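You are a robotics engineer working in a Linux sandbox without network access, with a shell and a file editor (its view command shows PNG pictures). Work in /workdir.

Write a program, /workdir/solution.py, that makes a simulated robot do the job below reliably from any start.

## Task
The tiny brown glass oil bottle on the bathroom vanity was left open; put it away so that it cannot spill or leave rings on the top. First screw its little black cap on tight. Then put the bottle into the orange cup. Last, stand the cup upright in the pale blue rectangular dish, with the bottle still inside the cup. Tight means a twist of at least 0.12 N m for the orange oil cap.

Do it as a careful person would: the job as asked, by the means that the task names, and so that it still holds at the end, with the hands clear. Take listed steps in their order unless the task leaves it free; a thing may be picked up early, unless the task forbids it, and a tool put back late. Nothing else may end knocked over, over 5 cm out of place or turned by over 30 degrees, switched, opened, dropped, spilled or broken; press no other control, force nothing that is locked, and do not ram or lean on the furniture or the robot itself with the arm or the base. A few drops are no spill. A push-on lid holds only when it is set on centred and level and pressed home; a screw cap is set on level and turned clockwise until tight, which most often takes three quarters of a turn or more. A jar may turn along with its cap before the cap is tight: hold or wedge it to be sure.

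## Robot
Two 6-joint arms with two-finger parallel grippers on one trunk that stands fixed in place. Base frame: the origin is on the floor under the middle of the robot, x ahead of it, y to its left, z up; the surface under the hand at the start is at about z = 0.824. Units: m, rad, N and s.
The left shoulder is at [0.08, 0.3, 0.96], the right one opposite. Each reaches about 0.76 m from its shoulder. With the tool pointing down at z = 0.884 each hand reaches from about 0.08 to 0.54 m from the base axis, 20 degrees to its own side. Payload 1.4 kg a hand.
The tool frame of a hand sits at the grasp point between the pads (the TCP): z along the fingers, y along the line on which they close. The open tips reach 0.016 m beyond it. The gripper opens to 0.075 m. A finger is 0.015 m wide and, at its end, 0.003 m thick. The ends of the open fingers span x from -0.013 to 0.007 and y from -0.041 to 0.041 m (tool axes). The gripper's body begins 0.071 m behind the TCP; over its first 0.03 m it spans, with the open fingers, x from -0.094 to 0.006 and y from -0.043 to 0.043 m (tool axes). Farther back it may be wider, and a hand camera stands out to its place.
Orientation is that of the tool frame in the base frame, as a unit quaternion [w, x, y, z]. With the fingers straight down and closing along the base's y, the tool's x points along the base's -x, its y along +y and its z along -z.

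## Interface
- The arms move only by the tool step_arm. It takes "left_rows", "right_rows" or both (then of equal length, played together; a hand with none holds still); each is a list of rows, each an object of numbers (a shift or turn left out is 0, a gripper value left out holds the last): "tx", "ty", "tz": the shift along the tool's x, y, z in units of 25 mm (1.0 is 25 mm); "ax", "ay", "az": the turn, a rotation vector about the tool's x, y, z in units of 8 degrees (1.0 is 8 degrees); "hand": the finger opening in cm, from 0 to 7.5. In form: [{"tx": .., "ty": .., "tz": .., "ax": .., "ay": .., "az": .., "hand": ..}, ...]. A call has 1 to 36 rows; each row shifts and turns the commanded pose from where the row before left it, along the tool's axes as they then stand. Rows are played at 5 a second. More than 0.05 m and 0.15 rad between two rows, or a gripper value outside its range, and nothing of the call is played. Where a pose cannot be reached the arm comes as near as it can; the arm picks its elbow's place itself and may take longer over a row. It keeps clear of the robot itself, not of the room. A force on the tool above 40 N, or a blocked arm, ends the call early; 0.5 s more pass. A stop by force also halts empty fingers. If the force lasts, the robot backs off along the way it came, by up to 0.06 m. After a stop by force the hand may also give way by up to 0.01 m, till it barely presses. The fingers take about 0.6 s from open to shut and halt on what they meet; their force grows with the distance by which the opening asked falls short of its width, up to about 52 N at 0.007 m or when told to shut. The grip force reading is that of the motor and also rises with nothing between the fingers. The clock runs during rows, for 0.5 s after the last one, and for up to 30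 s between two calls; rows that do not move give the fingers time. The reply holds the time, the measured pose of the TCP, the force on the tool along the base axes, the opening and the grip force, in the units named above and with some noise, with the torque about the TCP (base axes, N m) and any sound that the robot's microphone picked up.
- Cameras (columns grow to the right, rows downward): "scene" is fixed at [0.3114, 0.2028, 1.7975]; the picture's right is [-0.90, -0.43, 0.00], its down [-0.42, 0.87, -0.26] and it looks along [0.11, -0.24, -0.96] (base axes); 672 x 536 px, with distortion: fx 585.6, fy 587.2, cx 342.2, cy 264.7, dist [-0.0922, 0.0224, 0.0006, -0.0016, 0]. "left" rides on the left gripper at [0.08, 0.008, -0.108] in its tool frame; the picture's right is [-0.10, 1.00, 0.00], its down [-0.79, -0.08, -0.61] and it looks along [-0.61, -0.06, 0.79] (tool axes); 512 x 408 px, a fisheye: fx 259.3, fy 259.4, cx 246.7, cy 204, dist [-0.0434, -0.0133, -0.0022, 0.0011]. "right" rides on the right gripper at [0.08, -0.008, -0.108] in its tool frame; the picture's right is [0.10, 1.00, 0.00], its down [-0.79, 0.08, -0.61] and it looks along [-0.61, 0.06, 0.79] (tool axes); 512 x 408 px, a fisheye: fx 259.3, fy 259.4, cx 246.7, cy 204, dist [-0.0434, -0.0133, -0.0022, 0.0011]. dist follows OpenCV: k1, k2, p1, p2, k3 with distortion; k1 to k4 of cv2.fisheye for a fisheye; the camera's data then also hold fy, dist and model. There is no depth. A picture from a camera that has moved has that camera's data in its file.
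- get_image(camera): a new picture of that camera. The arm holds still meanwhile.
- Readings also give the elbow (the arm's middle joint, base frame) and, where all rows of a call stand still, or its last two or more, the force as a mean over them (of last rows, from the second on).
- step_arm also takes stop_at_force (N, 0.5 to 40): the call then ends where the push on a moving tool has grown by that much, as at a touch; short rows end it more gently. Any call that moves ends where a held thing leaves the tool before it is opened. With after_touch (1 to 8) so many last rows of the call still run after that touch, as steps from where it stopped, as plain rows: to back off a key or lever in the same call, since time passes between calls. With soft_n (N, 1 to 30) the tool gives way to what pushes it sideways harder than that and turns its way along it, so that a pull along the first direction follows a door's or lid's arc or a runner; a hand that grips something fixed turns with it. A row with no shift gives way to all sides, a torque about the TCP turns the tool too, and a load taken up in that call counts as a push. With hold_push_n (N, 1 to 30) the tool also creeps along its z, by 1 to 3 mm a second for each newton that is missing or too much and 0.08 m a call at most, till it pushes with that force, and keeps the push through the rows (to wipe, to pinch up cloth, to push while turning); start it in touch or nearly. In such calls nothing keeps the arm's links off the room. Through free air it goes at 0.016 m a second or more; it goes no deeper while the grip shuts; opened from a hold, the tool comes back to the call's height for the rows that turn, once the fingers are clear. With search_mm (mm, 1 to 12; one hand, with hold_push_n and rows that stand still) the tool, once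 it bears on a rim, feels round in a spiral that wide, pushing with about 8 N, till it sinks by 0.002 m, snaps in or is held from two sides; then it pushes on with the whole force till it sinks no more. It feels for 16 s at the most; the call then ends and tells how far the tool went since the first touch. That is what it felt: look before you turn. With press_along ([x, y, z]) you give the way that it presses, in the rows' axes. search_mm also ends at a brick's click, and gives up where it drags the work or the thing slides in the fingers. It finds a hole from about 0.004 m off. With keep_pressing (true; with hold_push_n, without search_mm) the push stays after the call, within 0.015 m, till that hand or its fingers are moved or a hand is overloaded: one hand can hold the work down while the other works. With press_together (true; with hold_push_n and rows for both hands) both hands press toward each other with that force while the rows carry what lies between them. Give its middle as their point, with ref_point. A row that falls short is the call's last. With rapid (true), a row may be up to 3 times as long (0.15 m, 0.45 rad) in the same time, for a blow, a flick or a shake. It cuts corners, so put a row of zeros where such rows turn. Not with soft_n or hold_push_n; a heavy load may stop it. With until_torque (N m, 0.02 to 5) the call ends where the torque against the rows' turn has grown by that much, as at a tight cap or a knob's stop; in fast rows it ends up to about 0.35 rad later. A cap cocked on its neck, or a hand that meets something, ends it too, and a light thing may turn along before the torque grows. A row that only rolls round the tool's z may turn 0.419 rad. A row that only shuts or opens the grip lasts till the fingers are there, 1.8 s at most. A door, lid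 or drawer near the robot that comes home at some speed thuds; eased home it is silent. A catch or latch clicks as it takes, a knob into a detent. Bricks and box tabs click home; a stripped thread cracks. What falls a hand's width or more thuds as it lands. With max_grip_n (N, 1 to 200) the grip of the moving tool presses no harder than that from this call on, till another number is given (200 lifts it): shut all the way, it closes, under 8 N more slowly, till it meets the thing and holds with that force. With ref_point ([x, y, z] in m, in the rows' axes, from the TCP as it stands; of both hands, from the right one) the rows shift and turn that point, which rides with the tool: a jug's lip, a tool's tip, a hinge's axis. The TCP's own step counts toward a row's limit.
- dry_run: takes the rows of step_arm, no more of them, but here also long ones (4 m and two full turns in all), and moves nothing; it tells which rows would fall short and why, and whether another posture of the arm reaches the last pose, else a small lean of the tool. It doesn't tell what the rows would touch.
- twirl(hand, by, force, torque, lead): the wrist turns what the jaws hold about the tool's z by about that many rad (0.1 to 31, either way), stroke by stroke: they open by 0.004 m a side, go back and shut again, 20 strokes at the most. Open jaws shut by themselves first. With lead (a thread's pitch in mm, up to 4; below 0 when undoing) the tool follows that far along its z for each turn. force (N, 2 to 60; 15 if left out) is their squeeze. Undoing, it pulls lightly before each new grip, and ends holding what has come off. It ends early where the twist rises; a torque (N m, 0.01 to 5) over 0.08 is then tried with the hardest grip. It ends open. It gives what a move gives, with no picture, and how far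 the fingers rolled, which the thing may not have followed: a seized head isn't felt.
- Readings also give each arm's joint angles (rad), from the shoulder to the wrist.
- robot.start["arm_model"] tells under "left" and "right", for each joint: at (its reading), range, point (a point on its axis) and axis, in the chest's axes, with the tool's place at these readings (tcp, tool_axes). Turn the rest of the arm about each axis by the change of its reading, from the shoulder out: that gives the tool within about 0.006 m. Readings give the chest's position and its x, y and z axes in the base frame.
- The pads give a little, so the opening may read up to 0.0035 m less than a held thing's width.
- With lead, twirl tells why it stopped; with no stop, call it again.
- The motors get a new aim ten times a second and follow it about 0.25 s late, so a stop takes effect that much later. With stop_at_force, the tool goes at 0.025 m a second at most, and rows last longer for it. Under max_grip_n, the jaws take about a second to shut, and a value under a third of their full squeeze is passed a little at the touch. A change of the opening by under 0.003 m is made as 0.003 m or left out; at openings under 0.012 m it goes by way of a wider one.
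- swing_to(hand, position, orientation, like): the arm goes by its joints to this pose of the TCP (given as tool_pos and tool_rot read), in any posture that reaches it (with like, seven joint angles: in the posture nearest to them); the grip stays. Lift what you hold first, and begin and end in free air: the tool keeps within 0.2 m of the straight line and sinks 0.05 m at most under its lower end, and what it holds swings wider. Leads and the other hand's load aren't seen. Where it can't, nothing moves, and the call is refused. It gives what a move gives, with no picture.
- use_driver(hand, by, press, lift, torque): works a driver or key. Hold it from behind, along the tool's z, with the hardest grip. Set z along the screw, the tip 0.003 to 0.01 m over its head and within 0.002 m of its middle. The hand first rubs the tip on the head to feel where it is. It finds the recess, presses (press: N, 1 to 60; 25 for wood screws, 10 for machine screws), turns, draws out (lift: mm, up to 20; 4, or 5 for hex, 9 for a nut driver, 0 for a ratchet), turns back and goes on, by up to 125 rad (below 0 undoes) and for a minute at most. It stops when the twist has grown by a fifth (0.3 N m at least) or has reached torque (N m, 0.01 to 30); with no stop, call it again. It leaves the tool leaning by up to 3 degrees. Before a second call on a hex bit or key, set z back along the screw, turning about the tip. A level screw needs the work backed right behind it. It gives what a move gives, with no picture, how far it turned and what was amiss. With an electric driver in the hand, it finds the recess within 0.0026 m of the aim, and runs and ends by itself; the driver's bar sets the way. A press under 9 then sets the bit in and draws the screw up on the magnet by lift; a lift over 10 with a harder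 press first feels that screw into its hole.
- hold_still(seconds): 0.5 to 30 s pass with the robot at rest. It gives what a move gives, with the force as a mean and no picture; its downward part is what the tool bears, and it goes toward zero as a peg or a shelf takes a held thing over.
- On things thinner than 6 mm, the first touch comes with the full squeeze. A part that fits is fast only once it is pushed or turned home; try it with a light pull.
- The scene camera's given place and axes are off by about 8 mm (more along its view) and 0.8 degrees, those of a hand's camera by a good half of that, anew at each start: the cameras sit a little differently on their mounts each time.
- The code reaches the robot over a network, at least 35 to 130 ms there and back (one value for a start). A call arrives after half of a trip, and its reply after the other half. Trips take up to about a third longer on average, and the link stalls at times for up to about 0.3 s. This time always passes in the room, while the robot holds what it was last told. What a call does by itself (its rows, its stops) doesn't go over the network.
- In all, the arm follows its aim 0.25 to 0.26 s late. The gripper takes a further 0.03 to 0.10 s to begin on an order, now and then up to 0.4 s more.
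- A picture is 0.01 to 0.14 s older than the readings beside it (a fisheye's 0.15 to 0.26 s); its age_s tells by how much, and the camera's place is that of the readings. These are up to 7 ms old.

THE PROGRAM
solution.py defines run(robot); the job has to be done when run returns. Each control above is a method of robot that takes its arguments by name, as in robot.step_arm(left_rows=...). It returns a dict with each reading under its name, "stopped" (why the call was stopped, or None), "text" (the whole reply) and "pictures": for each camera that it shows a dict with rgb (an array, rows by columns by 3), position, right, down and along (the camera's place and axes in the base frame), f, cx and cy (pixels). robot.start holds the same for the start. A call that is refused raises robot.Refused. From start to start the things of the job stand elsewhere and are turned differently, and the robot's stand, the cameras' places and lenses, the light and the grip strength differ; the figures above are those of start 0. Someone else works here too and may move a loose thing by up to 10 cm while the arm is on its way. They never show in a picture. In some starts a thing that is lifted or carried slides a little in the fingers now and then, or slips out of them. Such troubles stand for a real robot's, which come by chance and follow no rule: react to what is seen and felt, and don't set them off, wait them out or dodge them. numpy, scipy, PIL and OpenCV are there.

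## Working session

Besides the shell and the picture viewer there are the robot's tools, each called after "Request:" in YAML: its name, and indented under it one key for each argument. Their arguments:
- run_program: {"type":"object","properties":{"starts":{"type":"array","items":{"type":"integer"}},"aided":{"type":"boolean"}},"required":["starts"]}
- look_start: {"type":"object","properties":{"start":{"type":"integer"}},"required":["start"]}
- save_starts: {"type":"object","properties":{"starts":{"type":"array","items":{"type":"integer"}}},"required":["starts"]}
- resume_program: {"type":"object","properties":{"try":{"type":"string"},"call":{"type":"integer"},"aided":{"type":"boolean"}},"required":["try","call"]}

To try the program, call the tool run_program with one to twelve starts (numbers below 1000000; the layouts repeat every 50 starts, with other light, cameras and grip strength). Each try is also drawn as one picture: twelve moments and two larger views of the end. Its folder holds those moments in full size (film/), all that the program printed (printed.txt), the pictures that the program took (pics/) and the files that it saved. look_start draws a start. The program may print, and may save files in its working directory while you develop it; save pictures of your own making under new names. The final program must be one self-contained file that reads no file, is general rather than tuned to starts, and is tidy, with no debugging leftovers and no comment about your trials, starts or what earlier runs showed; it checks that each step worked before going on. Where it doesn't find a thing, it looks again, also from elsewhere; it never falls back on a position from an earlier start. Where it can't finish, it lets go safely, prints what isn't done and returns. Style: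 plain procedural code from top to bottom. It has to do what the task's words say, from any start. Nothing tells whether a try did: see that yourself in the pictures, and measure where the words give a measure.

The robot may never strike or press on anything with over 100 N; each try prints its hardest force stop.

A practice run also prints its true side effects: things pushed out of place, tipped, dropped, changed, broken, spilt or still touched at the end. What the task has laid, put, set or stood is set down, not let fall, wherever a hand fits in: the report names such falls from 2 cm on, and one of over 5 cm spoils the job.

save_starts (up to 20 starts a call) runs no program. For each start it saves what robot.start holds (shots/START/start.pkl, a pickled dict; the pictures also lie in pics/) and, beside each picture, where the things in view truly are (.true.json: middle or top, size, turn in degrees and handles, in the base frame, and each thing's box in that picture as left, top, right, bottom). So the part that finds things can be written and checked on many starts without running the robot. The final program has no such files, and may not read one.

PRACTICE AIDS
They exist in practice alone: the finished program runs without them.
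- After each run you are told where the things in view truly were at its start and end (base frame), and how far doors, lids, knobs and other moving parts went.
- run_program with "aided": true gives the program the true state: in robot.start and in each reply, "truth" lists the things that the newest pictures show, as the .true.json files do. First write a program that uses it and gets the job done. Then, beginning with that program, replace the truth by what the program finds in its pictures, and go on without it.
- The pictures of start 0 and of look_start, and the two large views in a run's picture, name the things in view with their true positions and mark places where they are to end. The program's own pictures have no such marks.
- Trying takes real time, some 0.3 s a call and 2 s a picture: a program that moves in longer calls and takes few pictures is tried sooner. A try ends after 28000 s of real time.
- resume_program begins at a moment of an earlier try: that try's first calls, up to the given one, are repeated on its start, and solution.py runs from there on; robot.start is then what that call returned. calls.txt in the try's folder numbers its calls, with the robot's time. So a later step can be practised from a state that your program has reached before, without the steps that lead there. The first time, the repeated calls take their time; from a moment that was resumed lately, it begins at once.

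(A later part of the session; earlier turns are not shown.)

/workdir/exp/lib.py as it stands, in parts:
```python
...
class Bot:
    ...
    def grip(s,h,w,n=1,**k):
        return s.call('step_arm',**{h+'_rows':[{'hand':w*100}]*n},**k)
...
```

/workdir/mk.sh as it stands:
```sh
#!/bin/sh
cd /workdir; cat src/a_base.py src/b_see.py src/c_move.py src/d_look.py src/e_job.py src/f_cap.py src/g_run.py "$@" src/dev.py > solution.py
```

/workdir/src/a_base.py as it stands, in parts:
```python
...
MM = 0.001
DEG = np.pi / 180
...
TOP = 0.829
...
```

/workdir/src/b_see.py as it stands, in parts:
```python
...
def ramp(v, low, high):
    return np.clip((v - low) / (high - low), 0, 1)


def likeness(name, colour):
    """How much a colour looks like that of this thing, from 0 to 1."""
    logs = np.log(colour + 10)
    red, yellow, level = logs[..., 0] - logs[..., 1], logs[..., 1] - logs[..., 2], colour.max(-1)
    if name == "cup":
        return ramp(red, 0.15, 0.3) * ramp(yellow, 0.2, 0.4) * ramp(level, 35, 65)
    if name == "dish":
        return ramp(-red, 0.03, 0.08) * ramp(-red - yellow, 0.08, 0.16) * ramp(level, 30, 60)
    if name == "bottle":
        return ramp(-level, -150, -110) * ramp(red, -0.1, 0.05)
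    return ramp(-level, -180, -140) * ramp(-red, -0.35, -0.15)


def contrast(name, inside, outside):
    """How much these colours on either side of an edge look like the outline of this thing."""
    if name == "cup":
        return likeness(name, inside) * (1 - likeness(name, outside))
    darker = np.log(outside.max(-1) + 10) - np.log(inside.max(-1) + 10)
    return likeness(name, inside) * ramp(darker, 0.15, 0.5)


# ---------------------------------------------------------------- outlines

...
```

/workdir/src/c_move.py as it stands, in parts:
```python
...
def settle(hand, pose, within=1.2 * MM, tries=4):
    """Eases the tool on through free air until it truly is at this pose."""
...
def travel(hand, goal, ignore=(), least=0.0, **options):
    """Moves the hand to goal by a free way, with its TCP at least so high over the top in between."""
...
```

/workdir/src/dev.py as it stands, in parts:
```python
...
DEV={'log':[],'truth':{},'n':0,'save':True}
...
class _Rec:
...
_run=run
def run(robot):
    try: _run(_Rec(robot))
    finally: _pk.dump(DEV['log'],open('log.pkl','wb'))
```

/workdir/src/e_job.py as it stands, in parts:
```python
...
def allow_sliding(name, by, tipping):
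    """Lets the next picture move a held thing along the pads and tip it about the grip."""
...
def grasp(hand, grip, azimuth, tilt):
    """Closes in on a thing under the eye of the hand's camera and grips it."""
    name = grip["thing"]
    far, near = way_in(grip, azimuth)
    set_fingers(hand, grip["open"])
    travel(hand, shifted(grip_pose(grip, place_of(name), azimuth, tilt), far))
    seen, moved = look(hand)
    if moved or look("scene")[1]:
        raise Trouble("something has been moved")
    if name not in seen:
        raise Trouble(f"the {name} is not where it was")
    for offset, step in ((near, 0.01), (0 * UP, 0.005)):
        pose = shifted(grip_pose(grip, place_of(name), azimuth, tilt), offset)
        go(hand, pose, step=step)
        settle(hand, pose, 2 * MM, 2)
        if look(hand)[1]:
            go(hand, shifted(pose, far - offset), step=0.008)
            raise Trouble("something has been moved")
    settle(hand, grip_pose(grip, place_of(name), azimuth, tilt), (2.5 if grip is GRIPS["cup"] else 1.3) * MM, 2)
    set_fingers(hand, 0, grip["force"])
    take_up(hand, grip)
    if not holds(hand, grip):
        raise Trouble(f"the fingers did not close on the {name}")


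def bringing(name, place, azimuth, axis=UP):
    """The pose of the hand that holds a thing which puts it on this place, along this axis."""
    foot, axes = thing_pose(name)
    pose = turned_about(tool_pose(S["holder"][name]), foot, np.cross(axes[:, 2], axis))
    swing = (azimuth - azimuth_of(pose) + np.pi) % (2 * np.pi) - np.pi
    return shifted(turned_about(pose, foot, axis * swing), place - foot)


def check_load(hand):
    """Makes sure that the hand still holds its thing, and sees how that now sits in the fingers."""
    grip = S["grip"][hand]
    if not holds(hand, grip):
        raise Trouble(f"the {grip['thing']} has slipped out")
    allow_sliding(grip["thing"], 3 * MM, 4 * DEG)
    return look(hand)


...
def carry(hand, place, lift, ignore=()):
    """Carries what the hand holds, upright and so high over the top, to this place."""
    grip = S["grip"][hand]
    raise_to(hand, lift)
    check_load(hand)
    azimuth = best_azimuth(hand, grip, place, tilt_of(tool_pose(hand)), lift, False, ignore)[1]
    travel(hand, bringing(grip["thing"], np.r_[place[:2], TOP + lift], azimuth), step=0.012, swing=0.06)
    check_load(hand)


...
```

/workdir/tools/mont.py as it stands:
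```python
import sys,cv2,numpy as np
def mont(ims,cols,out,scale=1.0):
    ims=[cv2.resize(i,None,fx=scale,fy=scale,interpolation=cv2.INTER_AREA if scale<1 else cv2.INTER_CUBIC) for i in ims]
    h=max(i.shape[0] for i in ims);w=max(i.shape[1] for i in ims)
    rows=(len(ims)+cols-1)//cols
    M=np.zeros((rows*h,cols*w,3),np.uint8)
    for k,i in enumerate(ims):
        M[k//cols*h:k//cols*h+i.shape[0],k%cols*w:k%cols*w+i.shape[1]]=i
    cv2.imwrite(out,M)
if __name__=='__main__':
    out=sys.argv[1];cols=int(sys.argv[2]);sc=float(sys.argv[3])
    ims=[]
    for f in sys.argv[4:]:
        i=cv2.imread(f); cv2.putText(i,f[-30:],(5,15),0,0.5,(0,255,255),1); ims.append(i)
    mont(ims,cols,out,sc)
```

```bash
cd /workdir && cat runs/016_start12/printed.txt | cut -c1-200 | head -150
```

```text
> survey [] call 0 t=0
> locate ['cup', 'bottle'] call 2 t=5
 pic1 scene  |    0.0s
   search scene cup [510.61  62.93 829.  ] 0.81
   search scene bottle [393.23 -17.68 829.  ] 0.95
   search scene cap [647.79 194.45 829.  ] 1.0
 pic2 left fingers:0.99/1.00 cup:0.74/1.00 bottle:0.91/1.00 cap:1.00/1.00 | cap[ 1.6 -3.  -0. ]t0/0 bottle[ 1.  -2.7  0.5]t0/0 cup[ 1.2 -3.4 -0.5]t0/0 2.4s
 pic3 left fingers:0.93/1.00 cup:0.87/1.00 bottle:0.71/1.00 cap:1.00/1.00 | cap[-2.6 -2.  -0. ]t0/0 bottle[-1.3 -2.9  0.5]t0/0 cup[-1.8 -2.6 -0.5]t0/0 0.2s
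 pic4 left fingers:0.89/1.00 cup:0.91/1.00 bottle:0.83/1.00 cap:1.00/1.00 | cap[-3.3 -1.1 -0.1]t0/0 bottle[-1.8 -2.1  0.5]t0/0 cup[-2.4 -1.6 -0.4]t0/0 0.2s
 pic5 right fingers:1.00/1.00 cup:0.98/1.00 bottle:0.77/0.86 | cap[-3.1 -2.2 -0.1]t0/0 bottle[-1.9 -3.   0.4]t0/0 cup[-2.3 -2.6 -0.4]t0/0 1.5s
 pic6 right fingers:1.00/0.99 cup:0.98/0.86 bottle:0.90/1.00 cap:1.00/0.33 | cap[-3.3 -2.3 -0.1]t0/0 bottle[-2.3 -2.7  0.4]t0/0 cup[-2.7 -2.5 -0.4]t0/0 0.2s
 pic7 right fingers:1.00/0.88 cup:0.95/0.61 bottle:0.73/1.00 | cap[-3.5 -2.9 -0.1]t0/0 bottle[-3.1 -2.5  0.4]t0/0 cup[-3.3 -2.7 -0.4]t0/0 0.1s
> put_cap_on [] call 18 t=31
> locate ['cup', 'bottle', 'cap'] call 18 t=31
 pic8 scene cup:0.70/1.00 bottle:0.85/1.00 cap:1.00/1.00 | cap[-3.4 -2.7 -0.1]t0/0 bottle[-3.  -2.4  0.4]t0/0 cup[-3.2 -2.6 -0.3]t0/0 0.2s
> hold_bottle [0.611] call 19 t=31
> grasp ['right', 'body', -0.161, 1.536] call 19 t=31
 pic9 right fingers:0.67/1.00 cup:0.98/1.00 bottle:0.81/1.00 cap:1.00/1.00 | cap[-2.6 -2.4 -0.1]t0/0 bottle[-3.4 -1.4  0.4]t0/0 cup[-3.4 -2.1 -0.3]t0/0 0.2s
 pic10 scene cup:0.72/1.00 bottle:0.93/0.81 cap:1.00/1.00 | cap[-2.5 -2.3 -0.1]t0/0 bottle[-3.3 -1.4  0.4]t0/0 cup[-3.3 -2.  -0.3]t0/0 0.2s
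 pic11 right fingers:0.69/1.00 cup:0.88/0.64 bottle:0.69/0.84 | cap[-2.7 -2.2 -0.2]t0/0 bottle[-3.4 -1.2  0.5]t0/0 cup[-3.4 -1.9 -0.3]t0/0 0.3s
 pic12 right fingers:0.48/0.90 cup:0.87/0.40 bottle:0.74/0.78 | cap[-2.8 -2.4 -0.2]t0/0 bottle[-3.5 -1.3  0.5]t0/0 cup[-3.5 -2.  -0.3]t0/0 0.3s
    right p [377.83  -2.4  847.56] lag [ 0.21  0.02  0.23  0.01 -0.16 -0.02] F [0.8, 0.5, 1.4] T [-0.01, -0.04, 0.05] w 0.0267 51.1
  T  50.7 cap[643, 205, 837]y-45t0 bottle[388, -3, 859]y44t0 cup[503, 81, 872]y-47t0
 pic13 right fingers:0.50/0.71 cup:0.97/0.51 bottle:0.92/1.00 | cap[-3.  -2.7 -0.2]t0/0 bottle[-4.  -0.8  0.2]t1/0 cup[-3.7 -2.3 -0.3]t0/0 0.3s
   turning [array([ -99., -107., -114., -122.]), np.float64(20.0), array([ -54.,  -62.,  -69.,  -77.,  -84.,  -92.,  -99., -107., -114.])]
> grasp ['left', 'cap', -0.167, 0.611] call 31 t=51
 pic14 left fingers:0.89/1.00 cap:1.00/0.78 | cap[-4.  -2.2 -0.1]t0/0 bottle[-3.  -1.  -0.8]t1/0 cup[-4.4 -1.9 -0.3]t0/0 0.1s
 pic15 scene cup:0.71/1.00 bottle:0.90/0.40 | cap[-4.  -2.2 -0.1]t0/0 bottle[-3.1 -1.  -0.9]t1/0 cup[-4.4 -1.9 -0.3]t0/0 0.1s
 pic16 left fingers:0.89/1.00 cap:1.00/0.71 | cap[-4.4 -2.  -0.1]t0/0 bottle[-3.6 -0.6 -0.8]t1/0 cup[-4.6 -1.8 -0.3]t0/0 0.1s
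 pic17 left fingers:0.90/1.00 cap:1.00/0.75 | cap[-4.6 -2.3 -0.1]t0/0 bottle[-3.4 -1.1 -0.9]t1/0 cup[-4.7 -1.9 -0.3]t0/0 0.1s
    left p [633.86 201.98 849.32] lag [-0.6   0.22 -1.01 -0.01  0.13  0.01] F [-0.1, 0.8, 0.1] T [-0.05, -0.02, -0.01] w 0.0178 30.3
  T  73.1 cap[643, 204, 837]y-46t0 bottle[388, -2, 859]y44t0 cup[503, 81, 872]y-47t0
 pic18 left fingers:0.77/0.89 cap:1.00/0.62 | cap[-5.6 -2.4  0.5]t3/1 bottle[-3.4 -2.1 -0.9]t1/0 cup[-4.7 -1.9 -0.3]t0/0 0.1s
> seat_cap [-1.732] call 45 t=74
 pic19 left fingers:0.78/0.88 bottle:1.00/0.90 cap:0.98/0.55 | cap[-2.2  0.8  3.2]t0/0 bottle[-3.8 -1.5 -1.1]t1/0 cup[-4.7 -1.6 -0.3]t0/0 0.1s
   ease -15.8 rel [-0.5  0.6 20.3] centres [-0.2  0.5 58.7] TRUE [-2. -2. 56.] 1 0 [-3.3, 1.0, -1.1]
 pic20 left fingers:0.72/0.88 bottle:0.94/0.85 cap:0.96/0.53 | cap[-2.9  1.   2.6]t1/1 bottle[-4.1 -1.6 -0.3]t1/0 cup[-4.6 -1.6 -0.3]t0/0 0.2s
 pic21 right fingers:0.52/0.66 cup:0.94/0.52 bottle:0.95/0.88 cap:0.96/1.00 | cap[-3.1 -1.7  1.4]t0/1 bottle[-5.  -1.9  0.1]t1/0 cup[-4.6 -2.4 -0.3]t0/0 0.4s
   ease -12.8 rel [-2.   0.3  6.1] centres [-1.3  0.2 44.6] TRUE [-3.  0. 44.] 1 0 [-4.1, 1.8, -1.2]
   ease -0.3 rel [ 0.9 -1.   5.3] centres [ 1.5 -1.1 43.8] TRUE [ 0. -1. 42.] 1 0 [1.9, -1.1, 2.2]
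   ease 0.3 rel [-2.   0.4  5.8] centres [-1.3  0.2 44.3] TRUE [-3.  0. 43.] 1 0 [0.2, 1.3, -0.8]
   ease -9.3 rel [ 0.5  0.3 -1.2] centres [ 1.1  0.2 37.3] TRUE [ 0.  0. 36.] 1 0 [-1.5, 1.4, -0.7]
   ease -4.5 rel [ 0.4  0.3 -5.7] centres [ 1.1  0.3 32.8] TRUE [ 0.  0. 31.] 1 1 [-3.3, 2.1, -0.4]
> twist_cap [0.393, 0.15] call 55 t=102
     twist False turned 22 cap y-156.0 t1 [0.388, -0.002, 0.89] bottle y46.0 t1 [0.388, -0.002, 0.859] [0.03] [-0.03]
> tighten_cap [] call 57 t=106
> twist_cap [1.047, 0.15] call 62 t=121
     twist False turned 82 cap y144.0 t1 [0.388, -0.002, 0.89] bottle y46.0 t1 [0.388, -0.002, 0.859] [0.03] [-0.05]
> twist_cap [1.047, 0.15] call 67 t=136
     twist False turned 142 cap y85.0 t1 [0.388, -0.002, 0.889] bottle y46.0 t1 [0.388, -0.002, 0.859] [0.06] [-0.03]
> twist_cap [1.047, 0.15] call 72 t=152
     twist False turned 202 cap y25.0 t1 [0.388, -0.002, 0.888] bottle y46.0 t1 [0.388, -0.002, 0.859] [0.08] [-0.04]
> twist_cap [1.047, 0.15] call 77 t=167
     twist False turned 261 cap y-35.0 t1 [0.388, -0.002, 0.888] bottle y46.0 t1 [0.388, -0.002, 0.859] [0.13] [-0.05]
> twist_cap [1.047, 0.15] call 83 t=185
     twist False turned 321 cap y-94.0 t1 [0.388, -0.002, 0.888] bottle y46.0 t1 [0.388, -0.002, 0.859] [0.07] [-0.02]
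> twist_cap [1.047, 0.15] call 89 t=206
   !! 90 step_arm ['stopped in row 14 (left hand): the torque grew by the amount asked; the commanded pose is now the measured one']
     twist True turned 351 cap y-124.0 t1 [0.388, -0.003, 0.888] bottle y46.0 t1 [0.388, -0.004, 0.859] [0.0] [0.0]
> twist_cap [1.047, 0.25] call 95 t=224
   !! 96 step_arm ['stopped in row 7 (left hand): the torque grew by the amount asked; the commanded pose is now the measured one']
     twist True turned 363 cap y-134.0 t1 [0.387, -0.006, 0.887] bottle y45.0 t1 [0.387, -0.006, 0.859] [-0.09] [0.05]
> twist_cap [1.047, 0.25] call 103 t=245
   !! 104 step_arm ['stopped in row 3 (left hand): the torque grew by the amount asked; the commanded pose is now the measured one']
     twist True turned 366 cap y-135.0 t1 [0.387, -0.007, 0.887] bottle y45.0 t1 [0.387, -0.008, 0.859] [0.04] [-0.05]
> release ['right'] call 107 t=253
  T  257.3 cap[387, -8, 887]y-134t0 bottle[387, -8, 858]y45t0 cup[503, 81, 872]y-47t0
> put_bottle_in_cup [] call 109 t=257
> locate ['cup', 'bottle'] call 109 t=257
 pic22 scene cup:0.71/1.00 bottle:0.80/1.00 |  bottle[-4.4 -1.5  0.5]t0/0 cup[-4.5 -2.2 -0.3]t0/0 0.2s
> grasp ['left', 'top', -0.764, 0.436] call 111 t=261
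 pic23 left fingers:0.82/1.00 cup:0.92/1.00 bottle:0.69/1.00 |  bottle[-3.1 -2.3  0.5]t0/0 cup[-4.9 -2.  -0.3]t0/0 0.1s
 pic24 scene cup:0.76/0.93 |  bottle[-3.1 -2.3  0.5]t0/0 cup[-4.9 -1.9 -0.3]t0/0 0.1s
 pic25 left fingers:0.81/1.00 cup:0.97/1.00 bottle:0.57/1.00 |  bottle[-3.  -2.4  0.5]t0/0 cup[-5.  -1.9 -0.3]t0/0 0.1s
 pic26 left fingers:0.84/1.00 cup:0.99/1.00 bottle:0.51/1.00 |  bottle[-3.  -2.4  0.5]t0/0 cup[-5.  -1.9 -0.3]t0/0 0.1s
    left p [382.08  -6.8  899.95] lag [ 0.23 -0.48  0.16 -0.01 -0.11 -0.01] F [-1.1, 1.9, -1.0] T [-0.05, -0.04, 0.01] w 0.0182 41.0
  T  282.0 cap[387, -9, 887]y-134t0 bottle[387, -8, 859]y45t0 cup[503, 81, 872]y-47t0
> carry ['left', [0.435, 0.03, 0.829], 0.012] call 123 t=282
 pic27 left fingers:0.83/0.90 cup:0.92/1.00 bottle:0.58/0.71 |  bottle[-2.9 -3.5 -4.3]t1/1 cup[-5.  -1.9 -0.3]t0/0 0.2s
 pic28 left fingers:0.80/0.89 cup:0.80/1.00 bottle:0.74/0.65 |  bottle[-1.9 -2.8 -1.1]t3/2 cup[-4.9 -2.  -0.3]t0/0 0.2s
> carry ['left', [0.498, 0.079, 0.829], 0.1, ['cup']] call 127 t=285
 pic29 left fingers:0.78/0.88 cup:0.82/1.00 bottle:0.79/0.64 |  bottle[-1.9 -2.8 -0.9]t2/2 cup[-4.7 -2.2 -0.3]t0/0 0.2s
 pic30 left fingers:0.78/0.87 cup:0.47/0.83! bottle:0.91/0.53 |  bottle[-5.4 -0.1  0.8]t4/0 cup[-4.7 -2.2 -0.3]t0/0 0.3s
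   search left cup [498.96  79.19 829.  ] 0.58
 pic31 scene  |  bottle[-5.4 -0.1  0.8]t4/0 cup[-4.7 -2.2 -0.3]t0/0 0.0s
 pic32 left fingers:0.78/0.86 cup:0.47/0.83! bottle:0.93/0.53 |  bottle[-5.4 -0.1  0.7]t5/0 cup[-4.7 -2.2 -0.3]t0/0 0.2s
   search left cup [500.4   77.79 829.  ] 0.58
> carry ['left', [0.498, 0.079, 0.829], 0.1, ['cup']] call 133 t=291
 pic33 left fingers:0.80/0.86 cup:0.49/0.83! bottle:0.91/0.53 |  bottle[-5.7  0.   0.9]t5/0 cup[-4.7 -2.2 -0.3]t0/0 0.3s
   search left cup [500.4   77.79 829.  ] 0.63
 pic34 left fingers:0.83/0.86 cup:0.51/0.84 bottle:0.94/0.53 |  bottle[-7.8 -0.  -0.1]t2/4 cup[-4.8 -2.1 -0.3]t0/0 0.2s
 pic35 scene  |  bottle[-7.8 -0.  -0.1]t2/4 cup[-4.8 -2.1 -0.3]t0/0 0.0s
 pic36 left fingers:0.83/0.86 cup:0.53/0.84 bottle:0.95/0.53 |  bottle[-7.6 -0.1 -0.3]t2/4 cup[-4.8 -2.1 -0.3]t0/0 0.1s
 pic37 left fingers:0.78/0.86 cup:0.38/0.86! bottle:0.93/0.48 |  bottle[-7.2 -0.2 -0.3]t0/6 cup[-4.8 -2.1 -0.3]t0/0 0.3s
   search left cup [500.4   77.79 829.  ] 0.46
 pic38 left fingers:0.78/0.75 cup:0.31/0.87! |  bottle[-7.4 -0.3  0.2]t0/6 cup[-4.8 -2.1 -0.3]t0/0 0.1s
   search left cup [498.96  79.19 829.  ] 0.41
> lower ['left', [0.503, 0.077, 0.835]] call 145 t=310
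    left p [500.73  77.09 902.95] lag [-0.81  0.98 -1.97  0.39  0.32  0.08] F [-3.6, 2.7, -0.8] T [0.02, -0.02, -0.04] w 0.0182 40.8
  T  318.6 cap[509, 78, 892]y-117t6 bottle[512, 77, 864]y62t6 cup[505, 79, 872]y-47t0
> release ['left', 0.835] call 148 t=319
  T  322.3 cap[513, 75, 891]y-118t0 bottle[513, 75, 862]y62t0 cup[505, 79, 872]y-47t0
> locate ['cup'] call 150 t=322
 pic39 scene cup:0.69/1.00 |   cup[-6.8 -0.2 -0.3]t0/0 0.1s
> put_cup_in_dish [] call 153 t=326
> locate ['cup'] call 153 t=326
 pic40 scene cup:0.68/1.00 |   cup[-6.8 -0.2 -0.3]t0/0 0.1s
> grasp ['right', 'cup', 0.713, 0.785] call 154 t=326
 pic41 right fingers:0.98/1.00 cup:0.95/1.00 |   cup[-6.9 -0.5 -0.3]t0/0 0.1s
 pic42 scene cup:0.88/0.61 |   cup[-6.9 -0.5 -0.3]t0/0 0.1s
 pic43 right fingers:0.97/1.00 cup:0.76/1.00 |   cup[-7.  -0.7 -0.3]t0/0 0.1s
 pic44 right fingers:0.98/0.89 cup:0.72/0.89 |   cup[-7.  -0.8 -0.3]t0/0 0.1s
    right p [496.94  77.5  899.68] lag [-0.    0.06 -0.42 -0.14  0.12  0.17] F [-1.0, -0.5, -0.4] T [0.01, -0.04, -0.01] w 0.0667 13.9
  T  349.0 cap[513, 77, 891]y-118t0 bottle[513, 77, 863]y62t0 cup[504, 81, 872]y-48t0
> carry ['right', [0.435, 0.006, 0.829], 0.012] call 166 t=349
 pic45 right fingers:0.96/0.72 cup:0.73/0.80 |   cup[-7.2 -1.7  0.5]t0/1 0.1s
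 pic46 right fingers:1.00/0.72 cup:0.79/0.79 |   cup[-6.8 -1.6  2. ]t3/3 0.1s
 pic47 scene  |   cup[-6.8 -1.6  2. ]t3/3 0.0s
> carry ['right', [0.447, -0.141, 0.836], 0.036] call 171 t=353
 pic48 right fingers:1.00/0.72 cup:0.89/0.79 |   cup[-6.6 -1.5  1.8]t4/4 0.1s
 pic49 right fingers:0.89/0.71 cup:0.86/0.78 |   cup[-6.8 -1.6  0.9]t2/1 0.1s
 pic50 scene  |   cup[-6.8 -1.6  1.9]t2/1 0.0s
> lower ['right', [0.447, -0.141, 0.836]] call 176 t=359
    right p [ 445.51 -142.44  905.37] lag [-1.72 -0.42 -1.3  -0.18  0.58  0.01] F [-0.6, 0.5, -0.4] T [0.01, -0.04, -0.02] w 0.0667 13.4
  T  371.5 cap[459, -145, 896]y-136t1 bottle[459, -145, 868]y44t1 cup[453, -139, 877]y-66t1
> release ['right', 0.836] call 180 t=372
  T  375.7 cap[459, -145, 896]y-136t0 bottle[459, -145, 867]y44t0 cup[453, -139, 877]y-66t0
> locate ['cup'] call 182 t=376
 pic51 scene cup:0.63/1.00 |   cup[-5.4 -2.2  1.2]t0/0 0.1s
done: the capped bottle stands in the cup, and the cup in the dish
```

View /workdir/runs/016_start12/film.png

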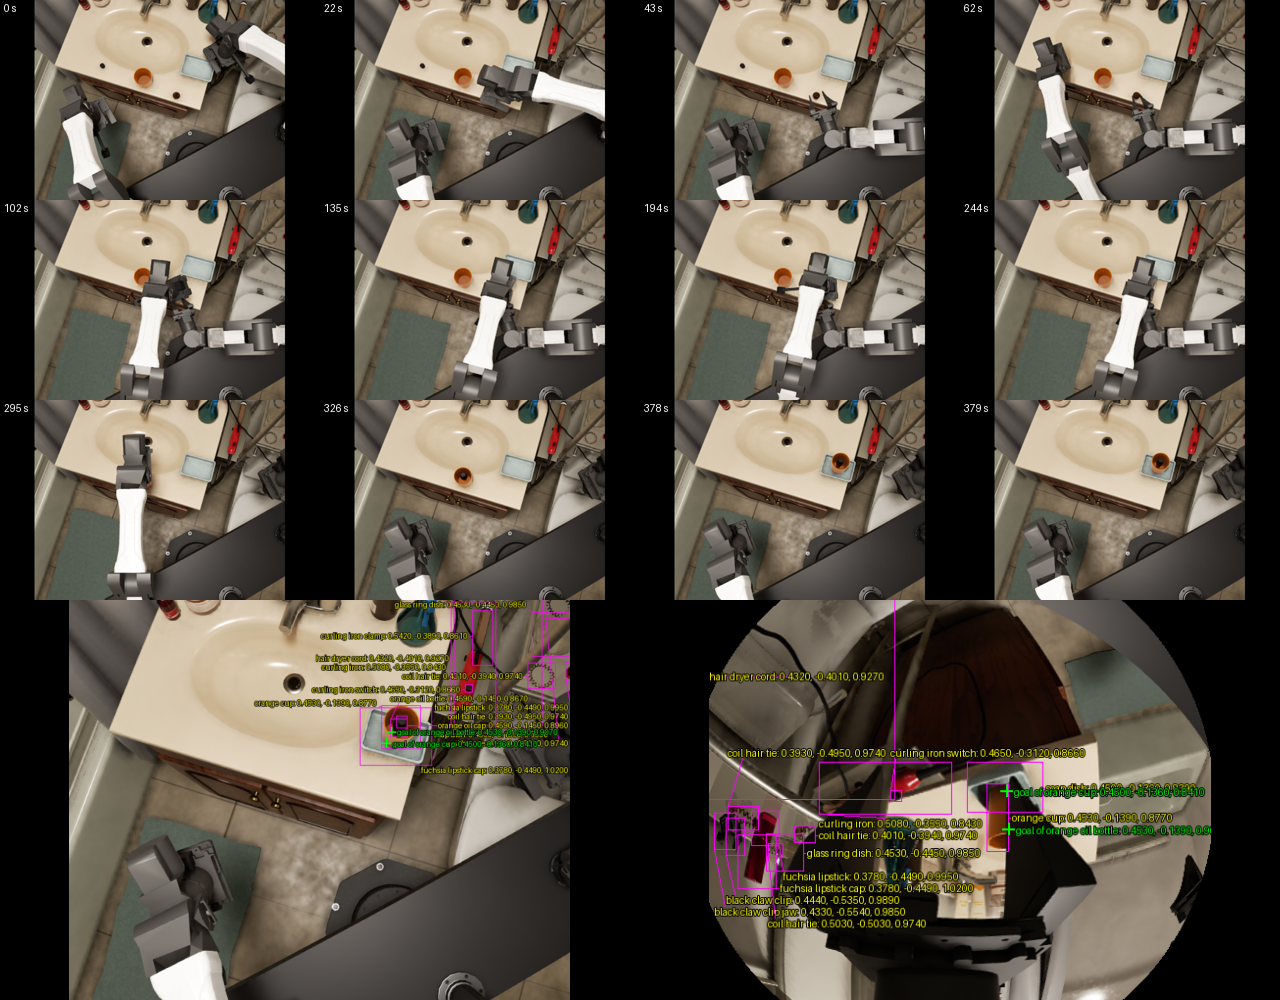

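```bash
cd /workdir && cp solution.py best_v1.py && R=runs/016_start12 && python3 tools/mont.py /tmp/m.png 2 0.75 $R/o028.jpg $R/o030.jpg $R/o034.jpg $R/o037.jpg
```

```text
(no output)
```

View /tmp/m.png

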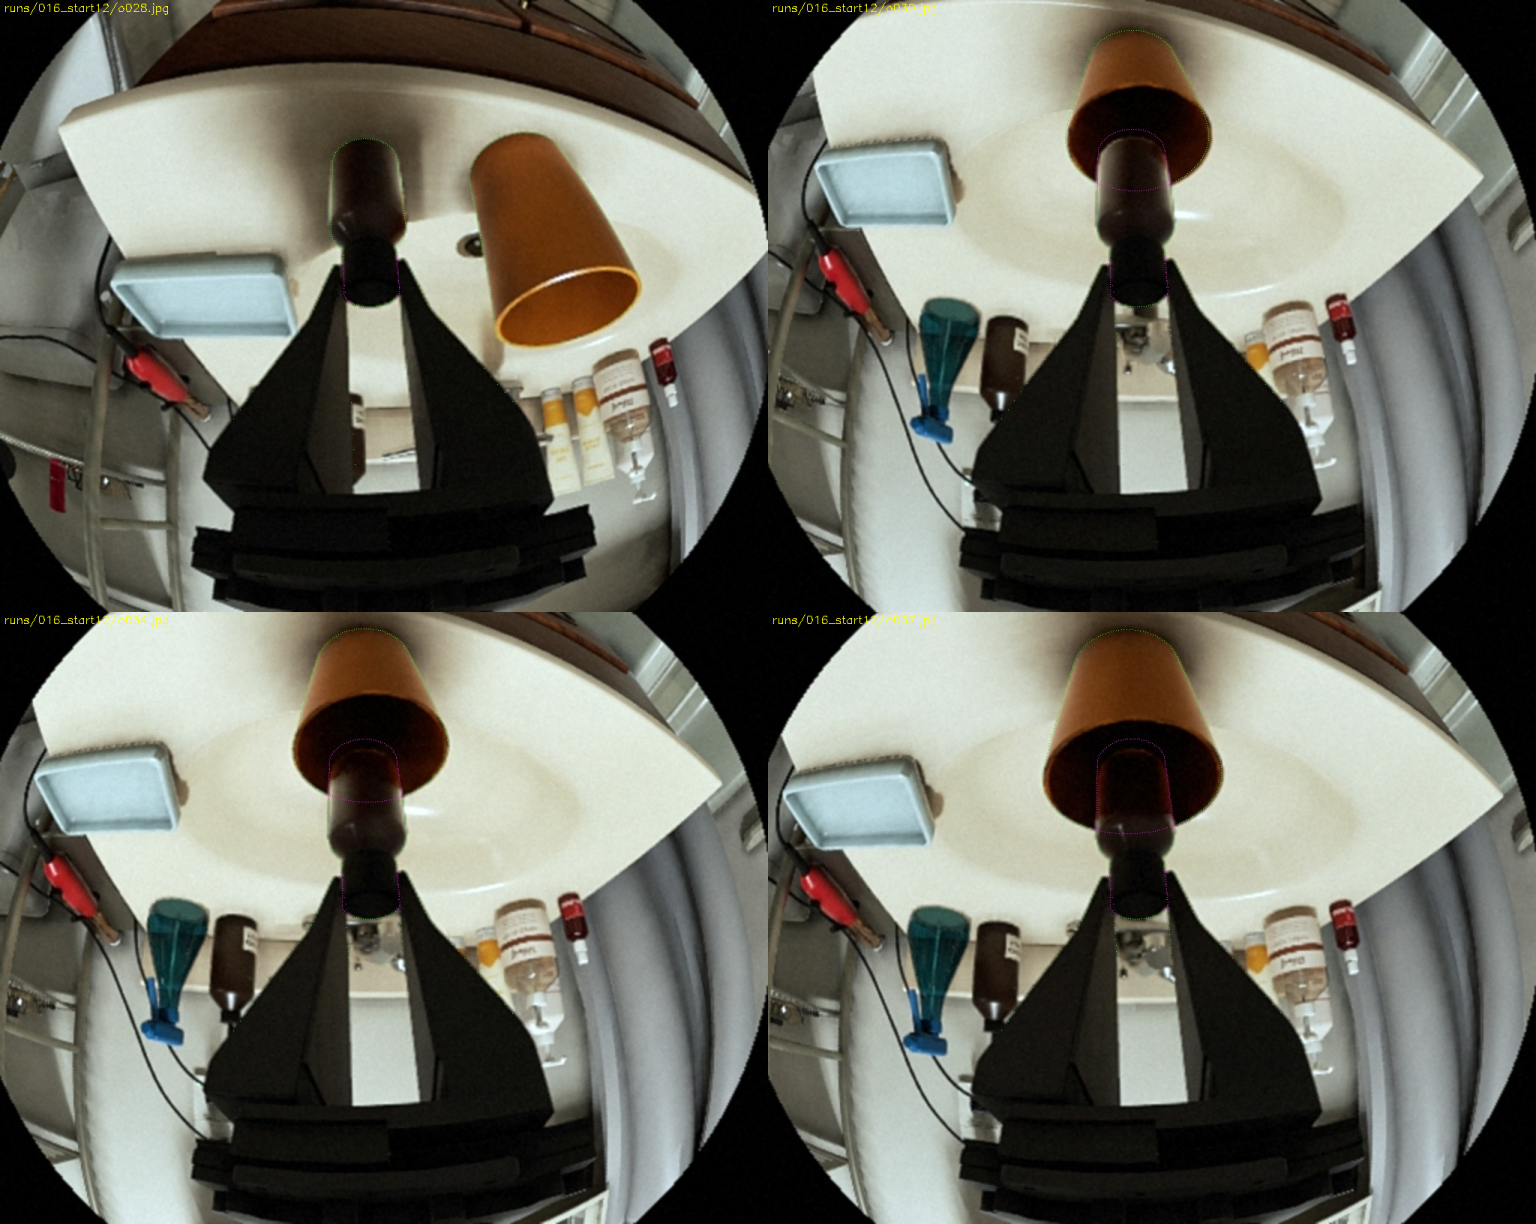

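```bash
cd /workdir && cat > tools/ed.py <<'E'
def sub(f,a,b,n=1):
    f='/workdir/src/'+f; s=open(f).read(); assert s.count(a)==n,(f,a,s.count(a)); open(f,'w').write(s.replace(a,b))
E
python3 - <<'E'
exec(open('tools/ed.py').read())
sub('b_see.py','''    if name == "cup":
        return likeness(name, inside) * (1 - likeness(name, outside))
    darker = np.log(outside.max(-1) + 10) - np.log(inside.max(-1) + 10)
''','''    darker = np.log(outside.max(-1) + 10) - np.log(inside.max(-1) + 10)
    if name == "cup":
        shaded = ramp(np.log((inside[..., 0] + 10) / (inside[..., 1] + 10)), 0.1, 0.25) * ramp(darker, 0.5, 0.9)
        return np.maximum(likeness(name, inside), shaded) * (1 - likeness(name, outside))
''')
sub('e_job.py','''    travel(hand, bringing(grip["thing"], np.r_[place[:2], TOP + lift], azimuth), step=0.012, swing=0.06)
    check_load(hand)
''','''    travel(hand, bringing(grip["thing"], np.r_[place[:2], TOP + lift], azimuth), step=0.012, swing=0.06)
    check_load(hand, 0.2 if "cup" in ignore else 1.0)
''')
sub('e_job.py','def check_load(hand):','def check_load(hand, doubt=1.0):')
sub('e_job.py','allow_sliding(grip["thing"], 3 * MM, 4 * DEG)','allow_sliding(grip["thing"], 3 * MM * doubt, 4 * DEG * doubt)')
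sub('g_run.py','''        settle(hand, pose, 2 * MM, 2)
        check_load(hand)
''','''        settle(hand, pose, 2 * MM, 2)
''')
sub('dev.py','''def run(robot):
    try: _run(_Rec(robot))
    finally: _pk.dump(DEV['log'],open('log.pkl','wb'))''','''_print=print
def print(*a,**k):
    if DEV.get('file'):
        _print(*a,**k,file=DEV['file'],flush=True)
        if not str(a[0]).startswith(('trouble','done','not done')): return
    _print(*a,**k)
def run(robot):
    if DEV['save']: DEV['file']=open('dev.txt','w')
    try: _run(_Rec(robot))
    finally: _pk.dump(DEV['log'],open('log.pkl','wb'))''')
E
./mk.sh; cat tools/replay.py
```

```text
"""python tools/replay.py RUN [solution.py] : feeds the logged replies of a run to a program (calls must come in the same order)."""
import pickle,sys,os
class Replay:
    class Refused(Exception): pass
    def __init__(s,run): s.log=pickle.load(open(f'/workdir/runs/{run}/log.pkl','rb')); s.start=s.log[0][2]; s.i=0
    def __getattr__(s,name):
        def f(**k):
            s.i+=1
            if s.i>=len(s.log): raise SystemExit('log ended')
            assert s.log[s.i][0]==name,(s.i,name,s.log[s.i][0]); return s.log[s.i][2]
        return f
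if __name__=='__main__':
    src=open(sys.argv[2] if len(sys.argv)>2 else f'/workdir/runs/{sys.argv[1]}/solution.py').read()
    os.makedirs('/tmp/rp',exist_ok=True); os.chdir('/tmp/rp'); g={}; exec(src,g); g['run'](Replay(sys.argv[1]))
```

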